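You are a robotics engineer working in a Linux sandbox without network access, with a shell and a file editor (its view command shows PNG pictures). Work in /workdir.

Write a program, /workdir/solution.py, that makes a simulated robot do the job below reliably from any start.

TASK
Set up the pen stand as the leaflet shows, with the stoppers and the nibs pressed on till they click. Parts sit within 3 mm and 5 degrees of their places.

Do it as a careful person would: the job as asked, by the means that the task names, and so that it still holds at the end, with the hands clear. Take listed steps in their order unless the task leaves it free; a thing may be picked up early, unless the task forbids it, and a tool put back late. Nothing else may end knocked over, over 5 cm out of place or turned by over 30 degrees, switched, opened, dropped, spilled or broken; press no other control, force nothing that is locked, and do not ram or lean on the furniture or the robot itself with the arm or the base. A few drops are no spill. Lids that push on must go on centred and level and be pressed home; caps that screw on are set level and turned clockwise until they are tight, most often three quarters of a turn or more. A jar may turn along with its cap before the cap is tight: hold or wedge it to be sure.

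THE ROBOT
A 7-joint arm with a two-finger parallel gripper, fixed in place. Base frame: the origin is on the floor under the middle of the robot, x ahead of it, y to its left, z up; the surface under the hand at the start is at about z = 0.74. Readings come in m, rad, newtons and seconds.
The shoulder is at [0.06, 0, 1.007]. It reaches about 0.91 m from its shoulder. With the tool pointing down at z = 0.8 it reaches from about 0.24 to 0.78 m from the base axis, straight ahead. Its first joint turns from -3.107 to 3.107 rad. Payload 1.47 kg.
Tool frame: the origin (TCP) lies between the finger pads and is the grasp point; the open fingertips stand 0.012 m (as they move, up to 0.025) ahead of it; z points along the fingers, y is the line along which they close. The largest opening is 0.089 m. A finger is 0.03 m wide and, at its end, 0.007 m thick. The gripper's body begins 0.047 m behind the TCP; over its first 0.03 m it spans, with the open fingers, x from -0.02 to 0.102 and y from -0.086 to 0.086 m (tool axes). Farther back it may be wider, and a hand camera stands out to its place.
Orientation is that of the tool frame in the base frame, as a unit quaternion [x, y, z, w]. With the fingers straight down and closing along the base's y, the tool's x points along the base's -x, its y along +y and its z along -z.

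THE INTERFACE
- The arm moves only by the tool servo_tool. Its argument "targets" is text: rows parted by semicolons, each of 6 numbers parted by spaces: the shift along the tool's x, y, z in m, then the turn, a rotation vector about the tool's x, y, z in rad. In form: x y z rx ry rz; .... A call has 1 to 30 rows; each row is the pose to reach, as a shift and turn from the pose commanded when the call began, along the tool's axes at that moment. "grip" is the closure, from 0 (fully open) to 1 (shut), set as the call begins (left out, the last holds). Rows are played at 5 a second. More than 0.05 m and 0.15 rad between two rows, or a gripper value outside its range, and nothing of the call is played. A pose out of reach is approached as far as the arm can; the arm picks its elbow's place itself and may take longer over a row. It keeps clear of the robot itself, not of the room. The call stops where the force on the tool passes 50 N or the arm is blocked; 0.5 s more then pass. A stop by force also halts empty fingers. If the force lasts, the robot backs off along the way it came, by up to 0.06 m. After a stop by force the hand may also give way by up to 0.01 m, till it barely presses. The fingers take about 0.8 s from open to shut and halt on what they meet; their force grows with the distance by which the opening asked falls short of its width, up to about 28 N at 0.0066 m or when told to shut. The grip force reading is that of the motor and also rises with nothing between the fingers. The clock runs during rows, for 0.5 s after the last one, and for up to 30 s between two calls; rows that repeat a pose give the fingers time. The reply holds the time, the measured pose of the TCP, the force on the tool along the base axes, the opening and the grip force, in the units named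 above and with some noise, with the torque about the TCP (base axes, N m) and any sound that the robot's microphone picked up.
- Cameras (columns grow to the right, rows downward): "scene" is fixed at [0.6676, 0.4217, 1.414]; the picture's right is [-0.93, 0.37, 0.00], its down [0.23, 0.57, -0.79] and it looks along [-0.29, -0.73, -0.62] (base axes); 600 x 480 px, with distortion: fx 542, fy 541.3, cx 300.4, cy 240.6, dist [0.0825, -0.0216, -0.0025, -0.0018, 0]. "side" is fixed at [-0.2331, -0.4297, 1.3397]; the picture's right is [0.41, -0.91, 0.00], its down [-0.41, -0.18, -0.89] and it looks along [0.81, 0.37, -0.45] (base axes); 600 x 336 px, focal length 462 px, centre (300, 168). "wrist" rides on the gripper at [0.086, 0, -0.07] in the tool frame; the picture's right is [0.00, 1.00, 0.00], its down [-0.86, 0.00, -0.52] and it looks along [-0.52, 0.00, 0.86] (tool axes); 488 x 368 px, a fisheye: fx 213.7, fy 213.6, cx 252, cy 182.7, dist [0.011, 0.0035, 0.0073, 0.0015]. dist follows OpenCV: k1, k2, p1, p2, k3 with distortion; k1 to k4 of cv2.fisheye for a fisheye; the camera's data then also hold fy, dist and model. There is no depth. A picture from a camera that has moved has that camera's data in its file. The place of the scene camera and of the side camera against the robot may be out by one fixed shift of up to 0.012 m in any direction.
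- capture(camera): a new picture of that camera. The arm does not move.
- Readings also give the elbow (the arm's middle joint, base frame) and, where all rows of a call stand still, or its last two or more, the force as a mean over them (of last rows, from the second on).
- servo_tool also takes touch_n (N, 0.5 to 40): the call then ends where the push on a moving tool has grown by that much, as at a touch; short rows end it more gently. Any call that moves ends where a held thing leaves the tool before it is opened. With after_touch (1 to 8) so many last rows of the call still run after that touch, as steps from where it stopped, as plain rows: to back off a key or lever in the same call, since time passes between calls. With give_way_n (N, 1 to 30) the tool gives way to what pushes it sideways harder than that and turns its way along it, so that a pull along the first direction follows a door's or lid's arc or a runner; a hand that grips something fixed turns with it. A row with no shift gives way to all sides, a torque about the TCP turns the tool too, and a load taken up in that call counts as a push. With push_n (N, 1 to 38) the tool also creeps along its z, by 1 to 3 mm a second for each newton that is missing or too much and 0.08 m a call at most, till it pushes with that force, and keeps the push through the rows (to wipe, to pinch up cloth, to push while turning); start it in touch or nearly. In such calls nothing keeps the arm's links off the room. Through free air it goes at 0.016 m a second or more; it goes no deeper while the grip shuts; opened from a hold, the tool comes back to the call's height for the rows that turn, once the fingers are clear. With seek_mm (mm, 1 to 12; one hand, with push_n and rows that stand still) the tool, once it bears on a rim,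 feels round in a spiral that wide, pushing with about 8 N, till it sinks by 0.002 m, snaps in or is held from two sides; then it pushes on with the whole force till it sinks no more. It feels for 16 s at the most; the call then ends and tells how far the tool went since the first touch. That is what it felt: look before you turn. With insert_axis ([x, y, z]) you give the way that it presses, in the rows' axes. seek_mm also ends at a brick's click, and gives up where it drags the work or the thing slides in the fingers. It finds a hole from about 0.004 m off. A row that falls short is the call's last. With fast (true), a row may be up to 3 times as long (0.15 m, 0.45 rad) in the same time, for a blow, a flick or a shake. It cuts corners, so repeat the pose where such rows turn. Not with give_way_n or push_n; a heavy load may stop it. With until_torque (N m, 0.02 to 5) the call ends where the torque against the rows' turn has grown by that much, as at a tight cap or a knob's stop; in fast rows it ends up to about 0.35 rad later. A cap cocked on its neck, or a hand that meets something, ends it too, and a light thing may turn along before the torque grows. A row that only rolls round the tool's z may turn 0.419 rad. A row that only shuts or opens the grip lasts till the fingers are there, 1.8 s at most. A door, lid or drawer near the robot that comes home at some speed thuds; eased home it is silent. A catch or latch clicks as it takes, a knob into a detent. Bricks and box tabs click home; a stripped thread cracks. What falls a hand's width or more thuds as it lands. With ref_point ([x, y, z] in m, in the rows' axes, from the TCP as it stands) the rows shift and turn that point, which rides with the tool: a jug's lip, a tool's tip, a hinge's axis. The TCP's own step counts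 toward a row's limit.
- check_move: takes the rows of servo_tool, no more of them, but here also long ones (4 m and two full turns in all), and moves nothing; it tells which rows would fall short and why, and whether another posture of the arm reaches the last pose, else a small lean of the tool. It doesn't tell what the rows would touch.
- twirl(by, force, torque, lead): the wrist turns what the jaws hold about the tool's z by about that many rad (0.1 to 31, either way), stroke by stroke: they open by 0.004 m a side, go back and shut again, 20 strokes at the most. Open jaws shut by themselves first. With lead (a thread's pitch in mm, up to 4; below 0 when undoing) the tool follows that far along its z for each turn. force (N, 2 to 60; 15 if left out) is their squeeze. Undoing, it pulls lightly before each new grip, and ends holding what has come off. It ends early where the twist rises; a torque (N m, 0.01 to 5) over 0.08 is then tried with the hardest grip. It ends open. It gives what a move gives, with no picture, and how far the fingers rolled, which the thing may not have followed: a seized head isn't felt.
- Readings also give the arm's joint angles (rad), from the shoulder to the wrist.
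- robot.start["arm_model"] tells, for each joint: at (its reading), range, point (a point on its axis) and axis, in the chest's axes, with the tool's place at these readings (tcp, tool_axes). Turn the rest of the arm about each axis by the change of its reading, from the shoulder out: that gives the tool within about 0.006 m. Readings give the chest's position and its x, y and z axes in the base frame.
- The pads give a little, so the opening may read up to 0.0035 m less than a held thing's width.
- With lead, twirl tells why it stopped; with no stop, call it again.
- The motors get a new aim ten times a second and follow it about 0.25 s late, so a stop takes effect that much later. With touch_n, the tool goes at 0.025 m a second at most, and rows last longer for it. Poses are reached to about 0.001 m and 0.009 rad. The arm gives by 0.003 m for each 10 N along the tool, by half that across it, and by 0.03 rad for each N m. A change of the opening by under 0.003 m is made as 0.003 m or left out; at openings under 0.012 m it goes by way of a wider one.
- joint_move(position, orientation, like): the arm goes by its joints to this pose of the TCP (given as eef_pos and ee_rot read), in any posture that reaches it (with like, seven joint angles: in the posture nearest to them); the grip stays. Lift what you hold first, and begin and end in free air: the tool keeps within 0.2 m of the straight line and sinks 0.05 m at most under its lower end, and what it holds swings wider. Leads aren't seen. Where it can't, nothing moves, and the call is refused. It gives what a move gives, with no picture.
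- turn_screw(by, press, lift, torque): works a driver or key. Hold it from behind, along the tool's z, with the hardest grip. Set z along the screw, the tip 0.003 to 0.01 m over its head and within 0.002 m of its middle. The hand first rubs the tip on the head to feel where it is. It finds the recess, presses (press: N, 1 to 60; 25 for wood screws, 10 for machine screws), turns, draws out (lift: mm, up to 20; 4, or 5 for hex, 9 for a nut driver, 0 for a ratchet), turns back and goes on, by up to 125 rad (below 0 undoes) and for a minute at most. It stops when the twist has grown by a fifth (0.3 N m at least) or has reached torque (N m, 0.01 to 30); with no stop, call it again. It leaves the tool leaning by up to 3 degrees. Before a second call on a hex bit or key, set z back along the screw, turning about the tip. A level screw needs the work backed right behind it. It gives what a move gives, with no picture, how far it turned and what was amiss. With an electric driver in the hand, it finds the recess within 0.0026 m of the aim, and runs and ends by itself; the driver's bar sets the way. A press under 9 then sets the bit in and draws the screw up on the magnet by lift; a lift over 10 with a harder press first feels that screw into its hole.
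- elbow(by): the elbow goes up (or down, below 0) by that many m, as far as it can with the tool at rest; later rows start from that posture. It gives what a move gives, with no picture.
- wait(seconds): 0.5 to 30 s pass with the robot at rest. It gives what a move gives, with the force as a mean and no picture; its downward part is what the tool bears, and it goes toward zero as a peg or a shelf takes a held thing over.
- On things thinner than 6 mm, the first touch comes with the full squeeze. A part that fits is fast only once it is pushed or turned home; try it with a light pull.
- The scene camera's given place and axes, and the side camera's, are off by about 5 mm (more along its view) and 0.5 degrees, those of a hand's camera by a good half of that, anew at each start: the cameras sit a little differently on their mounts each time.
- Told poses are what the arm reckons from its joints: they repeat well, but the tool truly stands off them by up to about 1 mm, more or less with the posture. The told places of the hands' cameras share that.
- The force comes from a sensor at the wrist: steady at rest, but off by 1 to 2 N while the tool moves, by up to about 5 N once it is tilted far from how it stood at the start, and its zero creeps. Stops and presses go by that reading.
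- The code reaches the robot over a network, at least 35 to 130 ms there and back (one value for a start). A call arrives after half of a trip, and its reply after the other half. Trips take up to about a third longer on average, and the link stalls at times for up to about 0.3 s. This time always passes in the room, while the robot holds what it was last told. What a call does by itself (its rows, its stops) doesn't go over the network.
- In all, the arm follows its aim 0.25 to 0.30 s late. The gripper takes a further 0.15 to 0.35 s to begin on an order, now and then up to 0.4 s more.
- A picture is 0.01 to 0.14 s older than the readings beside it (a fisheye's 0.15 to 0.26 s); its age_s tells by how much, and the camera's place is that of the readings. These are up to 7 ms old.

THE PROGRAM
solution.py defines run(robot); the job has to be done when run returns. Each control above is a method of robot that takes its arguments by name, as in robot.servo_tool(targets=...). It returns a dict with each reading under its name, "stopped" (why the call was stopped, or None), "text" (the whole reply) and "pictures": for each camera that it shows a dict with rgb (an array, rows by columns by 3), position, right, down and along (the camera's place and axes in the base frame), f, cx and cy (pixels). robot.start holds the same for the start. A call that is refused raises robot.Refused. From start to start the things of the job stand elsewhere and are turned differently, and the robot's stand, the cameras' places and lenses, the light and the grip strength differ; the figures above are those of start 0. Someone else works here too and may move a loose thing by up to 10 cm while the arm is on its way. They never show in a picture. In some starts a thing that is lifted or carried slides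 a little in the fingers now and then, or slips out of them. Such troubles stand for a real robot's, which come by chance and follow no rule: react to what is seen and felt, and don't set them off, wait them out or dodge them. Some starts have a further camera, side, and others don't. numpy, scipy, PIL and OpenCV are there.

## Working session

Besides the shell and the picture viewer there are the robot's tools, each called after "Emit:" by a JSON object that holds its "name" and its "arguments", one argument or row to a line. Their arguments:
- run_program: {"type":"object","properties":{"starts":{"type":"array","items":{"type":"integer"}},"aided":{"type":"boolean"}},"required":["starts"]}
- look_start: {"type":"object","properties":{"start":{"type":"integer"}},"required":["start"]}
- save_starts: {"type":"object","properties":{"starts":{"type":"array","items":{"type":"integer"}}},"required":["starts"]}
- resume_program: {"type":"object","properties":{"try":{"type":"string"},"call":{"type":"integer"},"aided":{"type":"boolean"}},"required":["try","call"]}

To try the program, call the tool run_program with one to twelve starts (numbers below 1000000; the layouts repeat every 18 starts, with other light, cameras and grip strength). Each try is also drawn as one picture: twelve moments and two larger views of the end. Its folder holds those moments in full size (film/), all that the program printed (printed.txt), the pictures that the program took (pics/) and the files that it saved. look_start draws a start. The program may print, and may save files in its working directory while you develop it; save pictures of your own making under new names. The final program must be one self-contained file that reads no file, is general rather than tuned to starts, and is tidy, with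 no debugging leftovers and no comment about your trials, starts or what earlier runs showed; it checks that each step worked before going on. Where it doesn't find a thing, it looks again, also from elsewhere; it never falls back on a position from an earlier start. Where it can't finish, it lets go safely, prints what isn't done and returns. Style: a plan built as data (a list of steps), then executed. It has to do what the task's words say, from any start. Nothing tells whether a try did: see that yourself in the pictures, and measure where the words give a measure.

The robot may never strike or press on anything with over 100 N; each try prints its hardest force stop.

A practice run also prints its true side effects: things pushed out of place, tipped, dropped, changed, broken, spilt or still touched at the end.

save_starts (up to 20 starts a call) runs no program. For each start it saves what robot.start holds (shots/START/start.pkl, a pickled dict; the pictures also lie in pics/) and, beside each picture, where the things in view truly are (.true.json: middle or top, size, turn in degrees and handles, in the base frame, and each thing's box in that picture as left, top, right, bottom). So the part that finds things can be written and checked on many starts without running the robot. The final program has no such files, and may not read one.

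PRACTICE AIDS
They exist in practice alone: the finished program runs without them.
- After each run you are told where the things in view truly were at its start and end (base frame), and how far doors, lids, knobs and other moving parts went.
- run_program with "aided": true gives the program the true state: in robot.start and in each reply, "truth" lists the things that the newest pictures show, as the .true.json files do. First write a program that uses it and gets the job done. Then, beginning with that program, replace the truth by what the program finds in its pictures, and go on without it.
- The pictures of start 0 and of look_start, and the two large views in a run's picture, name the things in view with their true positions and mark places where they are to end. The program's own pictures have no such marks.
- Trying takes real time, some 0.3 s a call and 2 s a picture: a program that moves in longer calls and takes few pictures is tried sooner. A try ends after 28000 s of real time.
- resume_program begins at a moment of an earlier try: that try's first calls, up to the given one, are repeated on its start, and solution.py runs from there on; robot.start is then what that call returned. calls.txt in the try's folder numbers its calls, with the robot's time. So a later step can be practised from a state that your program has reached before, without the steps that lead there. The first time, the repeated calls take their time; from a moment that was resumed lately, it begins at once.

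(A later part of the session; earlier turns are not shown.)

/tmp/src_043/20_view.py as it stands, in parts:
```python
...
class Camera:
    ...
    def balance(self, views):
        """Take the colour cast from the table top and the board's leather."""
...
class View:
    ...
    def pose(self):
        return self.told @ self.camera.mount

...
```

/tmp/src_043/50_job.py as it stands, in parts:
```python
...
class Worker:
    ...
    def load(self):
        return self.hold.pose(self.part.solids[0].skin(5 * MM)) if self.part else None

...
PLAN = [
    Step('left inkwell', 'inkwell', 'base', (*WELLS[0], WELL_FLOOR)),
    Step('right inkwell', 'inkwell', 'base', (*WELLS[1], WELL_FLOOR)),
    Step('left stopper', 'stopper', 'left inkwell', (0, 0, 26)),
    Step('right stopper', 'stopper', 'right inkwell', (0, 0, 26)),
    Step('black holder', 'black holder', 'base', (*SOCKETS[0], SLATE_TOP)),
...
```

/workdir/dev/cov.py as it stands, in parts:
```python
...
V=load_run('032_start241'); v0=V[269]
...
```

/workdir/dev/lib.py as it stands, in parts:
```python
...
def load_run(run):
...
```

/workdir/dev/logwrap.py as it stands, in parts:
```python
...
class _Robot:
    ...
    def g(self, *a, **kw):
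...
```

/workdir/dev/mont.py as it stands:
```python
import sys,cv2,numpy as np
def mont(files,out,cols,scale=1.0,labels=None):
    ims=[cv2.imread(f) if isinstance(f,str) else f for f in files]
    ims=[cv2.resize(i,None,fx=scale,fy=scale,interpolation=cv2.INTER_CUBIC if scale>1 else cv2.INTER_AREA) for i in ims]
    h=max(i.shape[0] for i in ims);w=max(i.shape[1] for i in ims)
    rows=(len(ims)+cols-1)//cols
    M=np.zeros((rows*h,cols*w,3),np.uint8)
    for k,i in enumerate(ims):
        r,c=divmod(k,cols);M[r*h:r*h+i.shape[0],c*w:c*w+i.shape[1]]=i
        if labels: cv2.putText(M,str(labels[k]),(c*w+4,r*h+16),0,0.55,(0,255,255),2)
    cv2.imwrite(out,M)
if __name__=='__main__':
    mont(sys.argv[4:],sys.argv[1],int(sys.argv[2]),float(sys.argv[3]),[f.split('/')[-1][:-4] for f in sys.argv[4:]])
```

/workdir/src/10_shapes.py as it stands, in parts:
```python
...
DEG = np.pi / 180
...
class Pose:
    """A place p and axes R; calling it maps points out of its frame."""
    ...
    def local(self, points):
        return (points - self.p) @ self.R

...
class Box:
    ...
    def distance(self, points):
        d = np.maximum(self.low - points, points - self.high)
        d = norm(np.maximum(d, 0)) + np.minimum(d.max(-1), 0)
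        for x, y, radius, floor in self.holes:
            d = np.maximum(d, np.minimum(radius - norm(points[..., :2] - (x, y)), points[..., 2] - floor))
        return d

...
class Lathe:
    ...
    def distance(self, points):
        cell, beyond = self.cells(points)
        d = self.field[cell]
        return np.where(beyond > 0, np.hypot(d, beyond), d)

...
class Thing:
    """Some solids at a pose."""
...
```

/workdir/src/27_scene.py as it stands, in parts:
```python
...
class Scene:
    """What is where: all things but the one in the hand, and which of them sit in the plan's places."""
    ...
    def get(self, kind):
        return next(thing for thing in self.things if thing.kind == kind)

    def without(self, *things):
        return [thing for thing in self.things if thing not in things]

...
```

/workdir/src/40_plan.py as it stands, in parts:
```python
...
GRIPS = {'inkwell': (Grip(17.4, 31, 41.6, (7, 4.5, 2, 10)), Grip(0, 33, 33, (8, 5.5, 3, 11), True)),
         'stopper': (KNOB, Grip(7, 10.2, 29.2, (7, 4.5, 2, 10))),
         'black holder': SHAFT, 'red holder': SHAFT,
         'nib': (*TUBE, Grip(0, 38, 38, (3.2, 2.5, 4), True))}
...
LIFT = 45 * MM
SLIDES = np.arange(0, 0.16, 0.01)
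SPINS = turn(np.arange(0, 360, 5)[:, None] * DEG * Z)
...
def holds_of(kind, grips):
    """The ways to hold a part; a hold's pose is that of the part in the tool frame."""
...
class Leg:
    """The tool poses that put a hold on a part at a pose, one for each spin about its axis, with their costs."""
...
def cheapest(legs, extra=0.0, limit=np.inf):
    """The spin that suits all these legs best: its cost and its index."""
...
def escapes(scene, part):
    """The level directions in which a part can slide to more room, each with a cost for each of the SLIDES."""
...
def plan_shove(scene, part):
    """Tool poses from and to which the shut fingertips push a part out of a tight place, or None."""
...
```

Emit:
{"name": "resume_program", "arguments": {
  "try": "043_start293",
  "call": 311,
  "aided": true
}}

```text
start 293: the program ran to its end; ended at 1180 s after 157 calls; force stops 0; side effects: none; picture: runs/044_start293/film.png
truly, at the start (base frame, m): slate stand base middle [0.633, 0.28, 0.779], turned -62.0 degrees; china inkwell middle [0.491, 0.19, 0.766], turned 170.0 degrees; black pen holder middle [0.658, 0.051, 0.82], turned 97.0 degrees; china inkwell middle [0.497, 0.315, 0.766], turned 55.0 degrees; red pen holder middle [0.707, 0.057, 0.82], turned 97.0 degrees; brass stopper middle [0.506, 0.039, 0.764], turned 5.0 degrees; gilt nib middle [0.558, 0.04, 0.799], turned -83.0 degrees; brass stopper middle [0.557, 0.139, 0.764], turned -101.0 degrees; gilt nib middle [0.608, 0.045, 0.799], turned -83.0 degrees; clear pane middle [0.605, -0.445, 0.777], turned -90.0 degrees; clear pane middle [0.647, -0.445, 0.777], turned -90.0 degrees; clear pane middle [0.689, -0.445, 0.777], turned -90.0 degrees; backing board middle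 [0.73, -0.445, 0.777], turned -90.0 degrees; slotted pane stand middle [0.708, -0.445, 0.748], turned -90.0 degrees; backing board middle [0.772, -0.445, 0.777], turned -90.0 degrees; nib block middle [0.633, 0.048, 0.768], turned -83.0 degrees
truly, at the end (base frame, m): slate stand base middle [0.633, 0.28, 0.779], turned -62.0 degrees; china inkwell middle [0.632, 0.246, 0.776], turned 124.0 degrees; black pen holder middle [0.63, 0.35, 0.838], turned 123.0 degrees; china inkwell middle [0.605, 0.299, 0.776], turned 50.0 degrees; red pen holder middle [0.689, 0.237, 0.838], turned 108.0 degrees; brass stopper middle [0.632, 0.246, 0.8], turned 23.0 degrees; gilt nib middle [0.63, 0.35, 0.913], turned -63.0 degrees; brass stopper middle [0.605, 0.299, 0.8], turned -85.0 degrees; gilt nib middle [0.749, 0.168, 0.744], turned -175.0 degrees; nib block middle [0.633, 0.048, 0.768], turned -83.0 degrees; brown desk board middle [0.611, 0.192, 0.745], turned -83.0 degrees
Looking again: no nib can be reached
Looking again: no nib can be reached
Looking again: no nib can be reached
Looking again: no nib can be reached
Looking again: no nib can be reached
Looking again: no nib can be reached
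Looking again: no nib can be reached
Looking again: no nib can be reached
Looking again: no nib can be reached
Not done: right nib
```

```bash
cd /workdir; cat dev/lib.py | head -60; sed -n 1,30p dev/f2.py; cat dev/n4.py
```

```text
import glob,sys,pickle,os
sys.path.insert(0,'/workdir/dev')
for f in sorted(glob.glob('/workdir/src/*.py')): exec(compile(open(f).read(),f,'exec'))
from mont import mont
np.set_printoptions(precision=4,suppress=True,linewidth=170)
def wrap(a): return (a+np.pi)%(2*np.pi)-np.pi
def truth_things(tr):
    out=[]
    for t in tr:
        n=t['name']; k={'slate stand base':'base','brown desk board':'board','nib block':'block','china inkwell':'inkwell','brass stopper':'stopper','black pen holder':'black holder','red pen holder':'red holder','gilt nib':'nib','leaflet':'leaflet'}.get(n)
        if not k: continue
        R=turn(Z*t['yaw']*DEG); p=np.array(t['centre'])-Z*t['size'][2]/2
        if k=='leaflet': p=p-R[:,1]*0.0925
        th=Thing(k,Pose(p,R)); th.truth=t; out.append(th)
    return out
def load_views(run,mount=None):
    L=pickle.load(open(f'/workdir/runs/{run}/log.pkl','rb')); L=[c for c in L if c.get('cam')=='wrist']
    cam=Camera(); cam.mount=mount[0] if mount else Pose()
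    A=np.vstack([np.hstack([c['R'],np.eye(3)]) for c in L]); b=np.concatenate([c['position']-c['p'] for c in L])
    x=np.linalg.solve(A.T@A+np.diag([0,0,0,1,1,1])*0.04+1e-9*np.eye(6),A.T@b)
    V=[]
    for c in L:
        R=Rotation.from_matrix(np.stack([c['right'],c['down'],c['along']],1)).as_matrix()
        v=View(c,Pose(c['position']-x[3:],R),cam,Pose(c['p'],c['R']),c['gap']); v.tag=c['tag']; v.truth=c['truth']; v.c=c; V.append(v)
    return V,x
def overlay(v,things,scale=2,box=None,others=()):
    im=cv2.resize(v.rgb[...,::-1].astype(np.uint8),None,fx=scale,fy=scale,interpolation=cv2.INTER_CUBIC)
    for t in things:
        P,T=v.visible_edges(t,[o for o in [*things,*others] if o is not t])
        for q in v.project(P): cv2.circle(im,tuple(np.round(((q+.5)*scale-.5)*8).astype(int)),6,(0,255,0) if t.kind not in('board',) else (255,0,255),-1,cv2.LINE_AA,3)
    if box is not None:
        c=(v.project(box[0])*scale).astype(int); h=box[1]*scale
        im=cv2.copyMakeBorder(im,h,h,h,h,0)[max(c[1],0):c[1]+2*h,max(c[0],0):c[0]+2*h]
    return im
def load_run(run):
    D=pickle.load(open(f'/workdir/runs/{run}/shots.pkl','rb')); L=D['log']
    cam=Camera(); cam.mount=Pose(*D['mount']); cam.tint=D['tint']
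    A=np.vstack([np.hstack([c['R'],np.eye(3)]) for c in L]); b=np.concatenate([c['position']-Pose(c['p'],c['R'])(CAMERA.p) for c in L])
    x=np.linalg.solve(A.T@A+np.diag([.5,.5,.5,.05,.05,.05]),A.T@b); V={}
    import json; files=sorted(glob.glob(f'/workdir/runs/{run}/pics/*_wrist.png'),key=lambda f:int(f.split('/')[-1].split('_')[0]))[-len(L):]
    class Lazy(dict):
        def __missing__(s,n):
            c=next(c for c in L if c['n']==n); f=files[[e['n'] for e in L].index(n)]; assert norm(np.array(json.load(open(f[:-3]+'json'))['position'])-c['position'])<1e-3; c['rgb']=cv2.imread(f)[...,::-1]
            R=Rotation.from_matrix(np.stack([c['right'],c['down'],c['along']],1)).as_matrix()
            v=View(c,Pose(c['position']-x[3:],R),cam,Pose(c['p'],c['R']),c['gap']); v.tag=c['tag']; v.truth=c['truth']; v.n=n; v.c=c; v.tool=Pose(c['p'],c['R']); s[n]=v; return v
    V=Lazy(); V.log=L; V.cam=cam
    return V
from lib import *
import time
def scene_of(n):
    d=pickle.load(open('dev/scenes/%s.pkl'%n,'rb')); S=Scene.__new__(Scene)
    S.things=[Thing(k,Pose(p,R)) for k,p,R in d['things']]; S.table=d['table']; S.placed={'base':S.get('base')}; return S
if __name__=='__main__':
  for n in sys.argv[1:]:
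    S=scene_of(n); out=n
    W=Worker.__new__(Worker); W.scene=S; t0=time.time(); out+=' | '
    for step in PLAN:
        if step.on not in S.placed: continue
        for k in range(4):
            try: part,T,seat=W.choose(step)
            except Trouble as e: out+=' FAIL '+str(e)+' '; break
            out+='%s%d>%d(%d,%d;%.0f) '%(step.kind[0],part.pose.tilt/DEG+.5,T.goal.tilt/DEG+.5,180-T.pick.tilt/DEG+.5,180-T.place.tilt/DEG+.5,T.cost) if T.cost>3.5 or not seat else '. '
            S.things.remove(part)
            try: route(T.pick.shifted(LIFT*Z),T.place.shifted(LIFT*Z),T.hold.width,S.things,T.hold.pose(part.solids[0].skin(.005)))
            except Trouble as e: out+='NOROUTE '
            part.pose=T.place@T.hold.pose
            if seat: S.place(part,step); break
            S.things.append(part)
    print(out,'%.0fs'%(time.time()-t0),flush=True)
# cache, for surveys with a lying nib, the scene without loose nibs
from lib import *
import itertools,time
def cases():
    out=[]
    for r in sorted(glob.glob('runs/*/shots.pkl')):
        run=r.split('/')[1]; L=pickle.load(open(r,'rb'))['log']; per={}
        for tag,g in itertools.groupby(L,key=lambda c:c['tag'] in ('survey','look_for_board')):
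            g=list(g)
            if not tag or len(g)<5 or g[0]['gap']<.003: continue
            nibs={tuple(np.round(t['centre'],2)):t for c in g for t in c['truth'] or [] if t['name']=='gilt nib' and t['tilt']>30 and .7<t['centre'][2]<.8}
            if len(nibs)!=1: continue
            k=next(iter(nibs)); per[k]=per.get(k,0)+1
            if per[k]<=2: out.append((run,[c['n'] for c in g[:9]],nibs[k]))
    return out
def job(a):
    run,g,t=a; f=f'dev/nibs/{run}_{g[0]}.pkl'
    if os.path.exists(f): return f
    try:
        V=load_run(run); V.cam.balance([V[g[0]]]); views=[V[k] for k in g[:5]]
        keep=Scene.find_loose; Scene.find_loose=lambda s,kind,count,found: kind=='nib' or keep(s,kind,count,found)
        try: S=Scene(PLAN,views)
        finally: Scene.find_loose=keep
    except Exception as e: return f+' '+repr(e)
    pickle.dump(dict(run=run,g=g,t=t,things=[(u.kind,u.pose.p,u.pose.R) for u in S.things],table=S.table,mount=(V.cam.mount.p,V.cam.mount.R),tint=V.cam.tint),open(f,'wb'))
    return f
def load_case(f):
    d=pickle.load(open(f,'rb')); V=load_run(d['run']); V.cam.mount=Pose(*d['mount']); V.cam.tint=d['tint']
    return d,V,[Thing(k,Pose(p,R)) for k,p,R in d['things']]
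if __name__=='__main__':
    from multiprocessing import Pool
    os.makedirs('dev/nibs',exist_ok=True); C=cases(); print(len(C))
    for l in Pool(2).imap(job,C):
        if ' ' in l: print(l,flush=True)
```

```bash
cd /workdir; export OMP_NUM_THREADS=1 OPENBLAS_NUM_THREADS=1; cat > dev/g2.py <<'EOF'
from lib import *
run=sys.argv[1]; V=load_run(run); g=[c['n'] for c in V.log if c['n']>=int(sys.argv[2])][:5]
f=f'/tmp/g2_{run}_{g[0]}.pkl'
if not os.path.exists(f):
    V.cam.balance([V[g[0]]]); S=Scene(PLAN,[V[k] for k in g])
    pickle.dump(dict(things=[(u.kind,u.pose.p,u.pose.R) for u in S.things],table=S.table),open(f,'wb'))
d=pickle.load(open(f,'rb')); S=Scene.__new__(Scene); S.things=[Thing(k,Pose(p,R)) for k,p,R in d['things']]; S.table=d['table']; S.placed={'base':S.get('base')}
t=next(t for t in S.things if t.kind=='nib' and not t.standing); things=S.without(t)
print(t.middle, 'board local', S.get('board').pose.local(t.middle), 'leaflet', S.get('leaflet').distance(t.middle), 'blade', t.pose.R[:,1])
for grips in (GRIPS['nib'][2:],):
    H=holds_of('nib',grips); print(len(H))
    for h in H:
        L=Leg(t.pose,h,things); print(h.pose.p*1e3, len(L.fit), np.isfinite(L.costs).sum(), cheapest([L]))
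print([(np.round(w,2),np.round(c.min(),1),c.argmin()) for w,c in escapes(S,t)])
EOF
timeout 500 python3 dev/g2.py 044_start293 1
```

```text
[0.7473 0.1687 0.7438] board local [-0.0391 -0.1326  0.0038] leaflet 0.07971496681998738 blade [ 0.9963  0.0855 -0.    ]
42
[ 0.    19.    20.874] 1 0 (inf, None)
[ 0.    19.    21.574] 3 0 (inf, None)
[ 0.    19.    20.074] 1 0 (inf, None)
[-5.    19.    20.874] 2 0 (inf, None)
[-5.    19.    21.574] 4 0 (inf, None)
[-5.    19.    20.074] 1 0 (inf, None)
[ 5.    19.    20.874] 2 0 (inf, None)
[ 5.    19.    21.574] 4 0 (inf, None)
[ 5.    19.    20.074] 1 0 (inf, None)
[-10.     19.     20.874] 3 0 (inf, None)
[-10.     19.     21.574] 5 0 (inf, None)
[-10.     19.     20.074] 1 0 (inf, None)
[10.    19.    20.874] 3 0 (inf, None)
[10.    19.    21.574] 5 0 (inf, None)
[10.    19.    20.074] 1 0 (inf, None)
[-13.     19.     20.874] 8 0 (inf, None)
[-13.     19.     21.574] 14 0 (inf, None)
[-13.     19.     20.074] 2 0 (inf, None)
[13.    19.    20.874] 7 0 (inf, None)
[13.    19.    21.574] 10 1 (inf, None)
[13.    19.    20.074] 2 0 (inf, None)
[  0.    -19.     20.874] 1 0 (inf, None)
[  0.    -19.     21.574] 3 0 (inf, None)
[  0.    -19.     20.074] 1 0 (inf, None)
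[ -5.    -19.     20.874] 2 0 (inf, None)
[ -5.    -19.     21.574] 4 0 (inf, None)
[ -5.    -19.     20.074] 1 0 (inf, None)
[  5.    -19.     20.874] 2 0 (inf, None)
[  5.    -19.     21.574] 4 0 (inf, None)
[  5.    -19.     20.074] 1 0 (inf, None)
[-10.    -19.     20.874] 3 0 (inf, None)
[-10.    -19.     21.574] 5 0 (inf, None)
[-10.    -19.     20.074] 1 0 (inf, None)
[ 10.    -19.     20.874] 3 0 (inf, None)
[ 10.    -19.     21.574] 5 0 (inf, None)
[ 10.    -19.     20.074] 1 0 (inf, None)
[-13.    -19.     20.874] 8 1 (inf, None)
[-13.    -19.     21.574] 14 2 (inf, None)
[-13.    -19.     20.074] 2 0 (inf, None)
[ 13.    -19.     20.874] 7 0 (inf, None)
[ 13.    -19.     21.574] 10 0 (inf, None)
[ 13.    -19.     20.074] 2 0 (inf, None)
[(array([ 0.46, -0.89, -0.  ]), np.float64(0.4), np.int64(5)), (array([ 0.22, -0.98, -0.  ]), np.float64(1.4), np.int64(15)), (array([0.04, 1.  , 0.  ]), np.float64(1.1), np.int64(14)), (array([0.3 , 0.95, 0.  ]), np.float64(0.9), np.int64(11)), (array([0.54, 0.84, 0.  ]), np.float64(0.6), np.int64(7)), (array([0.74, 0.68, 0.  ]), np.float64(0.3), np.int64(4)), (array([0.89, 0.46, 0.  ]), np.float64(0.2), np.int64(2)), (array([0.98, 0.22, 0.  ]), np.float64(0.2), np.int64(2)), (array([ 1.  , -0.04,  0.  ]), np.float64(0.2), np.int64(2)), (array([ 0.95, -0.3 ,  0.  ]), np.float64(0.2), np.int64(2)), (array([ 0.84, -0.54, -0.  ]), np.float64(0.2), np.int64(3)), (array([ 0.68, -0.74, -0.  ]), np.float64(0.2), np.int64(3)), (array([0.99, 0.11, 0.  ]), np.float64(0.2), np.int64(2))]
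```

```bash
cd /workdir; export OMP_NUM_THREADS=1 OPENBLAS_NUM_THREADS=1; sed -i 's/^SLIDES = np.arange(0, 0.16, 0.01)/SLIDES = np.arange(0, 0.25, 0.01)/' src/40_plan.py; cat >> dev/g2.py <<'EOF'
import time; t0=time.time(); P=plan_shove(S,t); print(P and (P[0].p,P[1].p,P[0].tilt/DEG),time.time()-t0)
EOF
sed -i 's/^for grips in (GRIPS.*/for grips in ():/' dev/g2.py; timeout 500 python3 dev/g2.py 044_start293 1 | cut -c1-300;  timeout 500 python3 dev/g1.py 1000:1060
```

```text
[0.7473 0.1687 0.7438] board local [-0.0391 -0.1326  0.0038] leaflet 0.07971496681998738 blade [ 0.9963  0.0855 -0.    ]
[(array([ 0.46, -0.89, -0.  ]), np.float64(0.4), np.int64(5)), (array([ 0.22, -0.98, -0.  ]), np.float64(1.3), np.int64(16)), (array([0.04, 1.  , 0.  ]), np.float64(1.1), np.int64(14)), (array([0.3 , 0.95, 0.  ]), np.float64(0.9), np.int64(11)), (array([0.54, 0.84, 0.  ]), np.float64(0.6), np.int64(
(array([0.7571, 0.2037, 0.7677]), array([0.7774, 0.0248, 0.7677]), np.float64(165.9999999995538)) 1.5046851634979248
1000 (-117,10,z743,h-113 T3.1) STUCK 2s
1003 (56,-28,z777,h68 T5.9) shove(149mm lean0 3s) (93,29,z753,h78 T7.9) shove(89mm lean27 5s) (94,114,z753,h80 T0.4) direct(0,90;26 h2.8) 32s
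1008 (-18,-47,z777,h-117 T3.4) shove(99mm lean0 2s) (-98,-43,z753,h-80 T3.3) STUCK 1s
1009 (-38,38,z777,h-85 T6.5) STUCK 15s
1012 (61,82,z753,h-110 T7.9) STUCK 1s
1014 (-98,39,z753,h-168 T10.0) STUCK 0s
1016 (166,-134,z753,h-118 T5.0) shove(89mm lean0 1s) (132,-216,z753,h-112 T0.0) direct(6,84;25 h4.1) 11s
1018 (107,-19,z753,h-74 T4.6) shove(129mm lean27 3s) (105,-144,z753,h-68 T0.3) direct(0,90;26 h2.8) 14s
1019 (102,38,z753,h32 T5.5) shove(79mm lean27 3s) (104,111,z743,h4 T0.8) direct(0,90;30 h4.1) 15s
1027 (-2,14,z777,h171 T4.0) STUCK 8s
1031 (-65,0,z777,h-48 T6.3) STUCK 11s
Counter({(0, True): 29, (0, False): 6, (1, True): 3, (2, True): 1, (1, False): 1})
```

```bash
cd /workdir; cp /tmp/src_043/40_plan.py src/40_plan.py; sed -i 's/^SLIDES = np.arange(0, 0.16, 0.01)/SLIDES = np.arange(0, 0.25, 0.01)/' src/40_plan.py; dev/build.sh dbg
```

```text
2205 solution.py
```

Emit:
{"name": "resume_program", "arguments": {
  "try": "043_start293",
  "call": 311,
  "aided": true
}}

```text
start 293: the program ran to its end; ended at 1001 s after 115 calls; force stops 0; side effects: none; picture: runs/045_start293/film.png
truly, at the start (base frame, m): slate stand base middle [0.633, 0.28, 0.779], turned -62.0 degrees; china inkwell middle [0.491, 0.19, 0.766], turned 170.0 degrees; black pen holder middle [0.658, 0.051, 0.82], turned 97.0 degrees; china inkwell middle [0.497, 0.315, 0.766], turned 55.0 degrees; red pen holder middle [0.707, 0.057, 0.82], turned 97.0 degrees; brass stopper middle [0.506, 0.039, 0.764], turned 5.0 degrees; gilt nib middle [0.558, 0.04, 0.799], turned -83.0 degrees; brass stopper middle [0.557, 0.139, 0.764], turned -101.0 degrees; gilt nib middle [0.608, 0.045, 0.799], turned -83.0 degrees; clear pane middle [0.605, -0.445, 0.777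], turned -90.0 degrees; clear pane middle [0.647, -0.445, 0.777], turned -90.0 degrees; clear pane middle [0.689, -0.445, 0.777], turned -90.0 degrees; backing board middle [0.73, -0.445, 0.777], turned -90.0 degrees; slotted pane stand middle [0.708, -0.445, 0.748], turned -90.0 degrees; backing board middle [0.772, -0.445, 0.777], turned -90.0 degrees; nib block middle [0.633, 0.048, 0.768], turned -83.0 degrees
truly, at the end (base frame, m): slate stand base middle [0.633, 0.28, 0.779], turned -62.0 degrees; china inkwell middle [0.632, 0.246, 0.776], turned 124.0 degrees; black pen holder middle [0.63, 0.35, 0.838], turned 123.0 degrees; china inkwell middle [0.605, 0.299, 0.776], turned 49.0 degrees; red pen holder middle [0.689, 0.237, 0.838], turned 108.0 degrees; brass stopper middle [0.632, 0.246, 0.8], turned 23.0 degrees; gilt nib middle [0.63, 0.35, 0.913], turned -63.0 degrees; brass stopper middle [0.605, 0.299, 0.8], turned -85.0 degrees; gilt nib middle [0.689, 0.237, 0.913], turned -147.0 degrees; nib block middle [0.633, 0.048, 0.768], turned -83.0 degrees; brown desk board middle [0.611, 0.192, 0.745], turned -83.0 degrees
The pen stand is set up.
```

Emit:
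{"name": "resume_program", "arguments": {
  "try": "043_start303",
  "call": 218,
  "aided": true
}}

```text
start 303: the program ran to its end; ended at 853 s after 201 calls; force stops 0; side effects: none; picture: runs/046_start303/film.png
truly, at the start (base frame, m): slate stand base middle [0.595, 0.221, 0.779], turned -93.0 degrees; china inkwell middle [0.386, 0.202, 0.761], turned -93.0 degrees; black pen holder middle [0.582, 0.077, 0.82], turned 87.0 degrees; china inkwell middle [0.689, 0.345, 0.766], turned 121.0 degrees; red pen holder middle [0.632, 0.074, 0.82], turned 87.0 degrees; brass stopper middle [0.457, 0.34, 0.764], turned -177.0 degrees; gilt nib middle [0.482, 0.082, 0.799], turned -93.0 degrees; brass stopper middle [0.495, 0.244, 0.764], turned -29.0 degrees; gilt nib middle [0.532, 0.079, 0.799], turned -93.0 degrees; clear pane middle [0.555, -0.445, 0.777], turned -90.0 degrees; clear pane middle [0.597, -0.445, 0.777], turned -90.0 degrees; clear pane middle [0.639, -0.445, 0.777], turned -90.0 degrees
truly, at the end (base frame, m): slate stand base middle [0.595, 0.221, 0.779], turned -93.0 degrees; china inkwell middle [0.577, 0.192, 0.776], turned -175.0 degrees; black pen holder middle [0.629, 0.283, 0.838], turned 107.0 degrees; china inkwell middle [0.58, 0.251, 0.776], turned 118.0 degrees; red pen holder middle [0.622, 0.155, 0.838], turned 97.0 degrees; brass stopper middle [0.577, 0.192, 0.8], turned 161.0 degrees; gilt nib middle [0.622, 0.155, 0.913], turned -108.0 degrees; brass stopper middle [0.58, 0.251, 0.8], turned -31.0 degrees; gilt nib middle [0.629, 0.283, 0.913], turned -165.0 degrees; nib block middle [0.557, 0.078, 0.768], turned -93.0 degrees; brown desk board middle [0.56, 0.223, 0.745], turned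 -93.0 degrees
Looking again: the nib is not where it was
The pen stand is set up.
```

View /workdir/runs/045_start293/film.png

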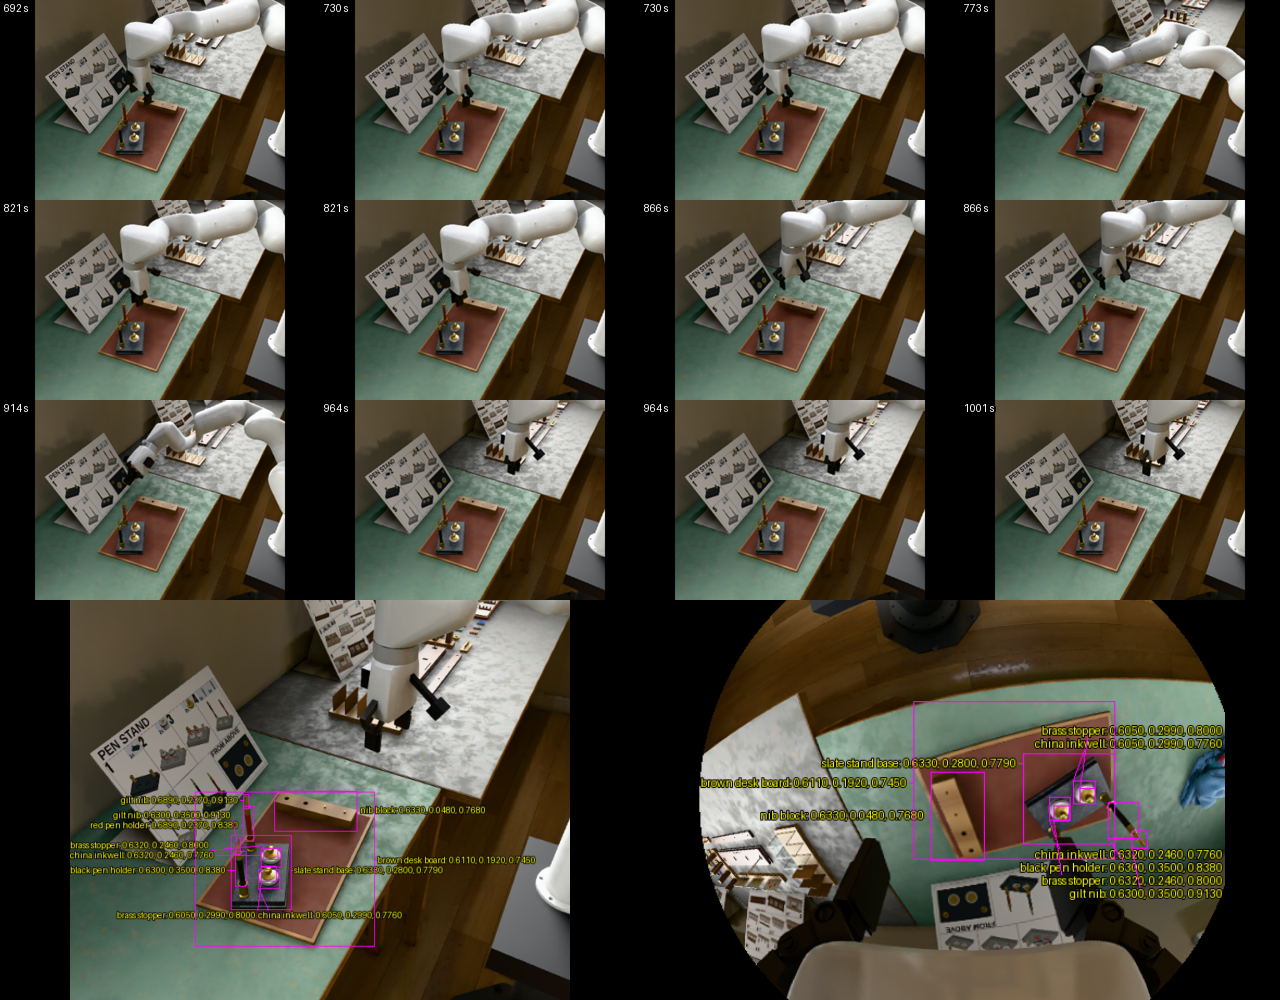

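```bash
cd /workdir; ls; ls start0 start0/pics shots | head -40; cat NOTES* notes* 2>/dev/null | head -40
```

```text
__pycache__
dev
pics
runs
shots
solution.py
src
start0
shots:
0
1
10
11
111
12
121
122
123
124
125
126
127
128
129
13
130
131
132
133
134
135
136
137
138
139
14
15
16
17
2
3
4
5
6
7
8
9

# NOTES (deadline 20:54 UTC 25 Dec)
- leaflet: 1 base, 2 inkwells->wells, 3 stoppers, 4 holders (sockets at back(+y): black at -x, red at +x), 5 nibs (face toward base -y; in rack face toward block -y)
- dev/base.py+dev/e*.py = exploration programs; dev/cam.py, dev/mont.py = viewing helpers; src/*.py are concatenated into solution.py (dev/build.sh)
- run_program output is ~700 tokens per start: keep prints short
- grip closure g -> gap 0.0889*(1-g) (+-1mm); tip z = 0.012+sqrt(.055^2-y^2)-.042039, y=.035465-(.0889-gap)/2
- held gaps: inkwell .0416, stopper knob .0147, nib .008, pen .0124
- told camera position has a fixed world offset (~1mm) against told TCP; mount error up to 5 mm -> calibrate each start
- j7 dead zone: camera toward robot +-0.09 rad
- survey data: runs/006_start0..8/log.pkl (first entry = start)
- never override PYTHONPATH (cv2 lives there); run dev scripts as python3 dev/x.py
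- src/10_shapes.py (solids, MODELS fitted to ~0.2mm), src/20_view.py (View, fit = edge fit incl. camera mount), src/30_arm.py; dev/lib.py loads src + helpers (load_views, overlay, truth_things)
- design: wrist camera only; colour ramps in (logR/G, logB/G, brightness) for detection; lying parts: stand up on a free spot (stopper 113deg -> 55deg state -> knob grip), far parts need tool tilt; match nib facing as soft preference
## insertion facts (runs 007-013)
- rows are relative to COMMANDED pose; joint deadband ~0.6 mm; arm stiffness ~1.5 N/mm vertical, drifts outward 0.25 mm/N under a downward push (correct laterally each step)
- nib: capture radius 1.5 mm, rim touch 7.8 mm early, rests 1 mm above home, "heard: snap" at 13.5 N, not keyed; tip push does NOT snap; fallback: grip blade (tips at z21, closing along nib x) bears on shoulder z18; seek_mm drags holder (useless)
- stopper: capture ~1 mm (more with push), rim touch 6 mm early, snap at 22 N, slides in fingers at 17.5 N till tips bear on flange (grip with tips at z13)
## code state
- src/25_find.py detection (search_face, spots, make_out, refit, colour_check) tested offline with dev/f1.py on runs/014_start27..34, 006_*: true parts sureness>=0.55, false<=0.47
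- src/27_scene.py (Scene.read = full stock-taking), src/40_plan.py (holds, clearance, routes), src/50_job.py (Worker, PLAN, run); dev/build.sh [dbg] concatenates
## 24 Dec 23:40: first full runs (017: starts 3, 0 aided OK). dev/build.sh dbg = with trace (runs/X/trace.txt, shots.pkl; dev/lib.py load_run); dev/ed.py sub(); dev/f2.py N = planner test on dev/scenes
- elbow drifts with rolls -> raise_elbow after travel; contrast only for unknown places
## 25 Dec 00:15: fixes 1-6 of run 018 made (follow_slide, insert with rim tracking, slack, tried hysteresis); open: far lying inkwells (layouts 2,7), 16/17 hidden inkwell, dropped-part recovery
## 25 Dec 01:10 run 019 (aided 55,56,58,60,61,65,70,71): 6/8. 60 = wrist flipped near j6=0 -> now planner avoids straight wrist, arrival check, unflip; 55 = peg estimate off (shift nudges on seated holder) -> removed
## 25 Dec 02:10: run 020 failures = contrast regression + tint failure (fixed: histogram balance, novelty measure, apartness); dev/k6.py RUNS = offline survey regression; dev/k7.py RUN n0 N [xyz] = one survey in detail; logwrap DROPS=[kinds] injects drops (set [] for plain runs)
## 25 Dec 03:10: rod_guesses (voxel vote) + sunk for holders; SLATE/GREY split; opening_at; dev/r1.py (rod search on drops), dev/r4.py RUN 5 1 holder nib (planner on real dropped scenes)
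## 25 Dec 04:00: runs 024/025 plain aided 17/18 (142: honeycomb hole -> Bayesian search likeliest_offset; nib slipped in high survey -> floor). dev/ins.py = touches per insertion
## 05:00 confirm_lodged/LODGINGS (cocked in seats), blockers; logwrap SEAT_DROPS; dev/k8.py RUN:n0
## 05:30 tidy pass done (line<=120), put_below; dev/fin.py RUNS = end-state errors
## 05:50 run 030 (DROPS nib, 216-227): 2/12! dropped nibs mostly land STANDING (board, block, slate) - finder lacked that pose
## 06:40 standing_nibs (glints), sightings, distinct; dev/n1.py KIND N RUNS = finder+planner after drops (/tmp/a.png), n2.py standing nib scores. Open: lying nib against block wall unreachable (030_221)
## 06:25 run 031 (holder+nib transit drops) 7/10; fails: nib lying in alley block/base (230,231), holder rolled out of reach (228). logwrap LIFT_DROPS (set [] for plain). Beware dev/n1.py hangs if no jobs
```

```bash
cd /workdir; grep -n "^DROPS\|^LIFT_DROPS\|^SEAT_DROPS" dev/logwrap.py; cp -r src /tmp/src_047
```

```text
87:DROPS = []
88:LIFT_DROPS = []
89:SEAT_DROPS = []
```

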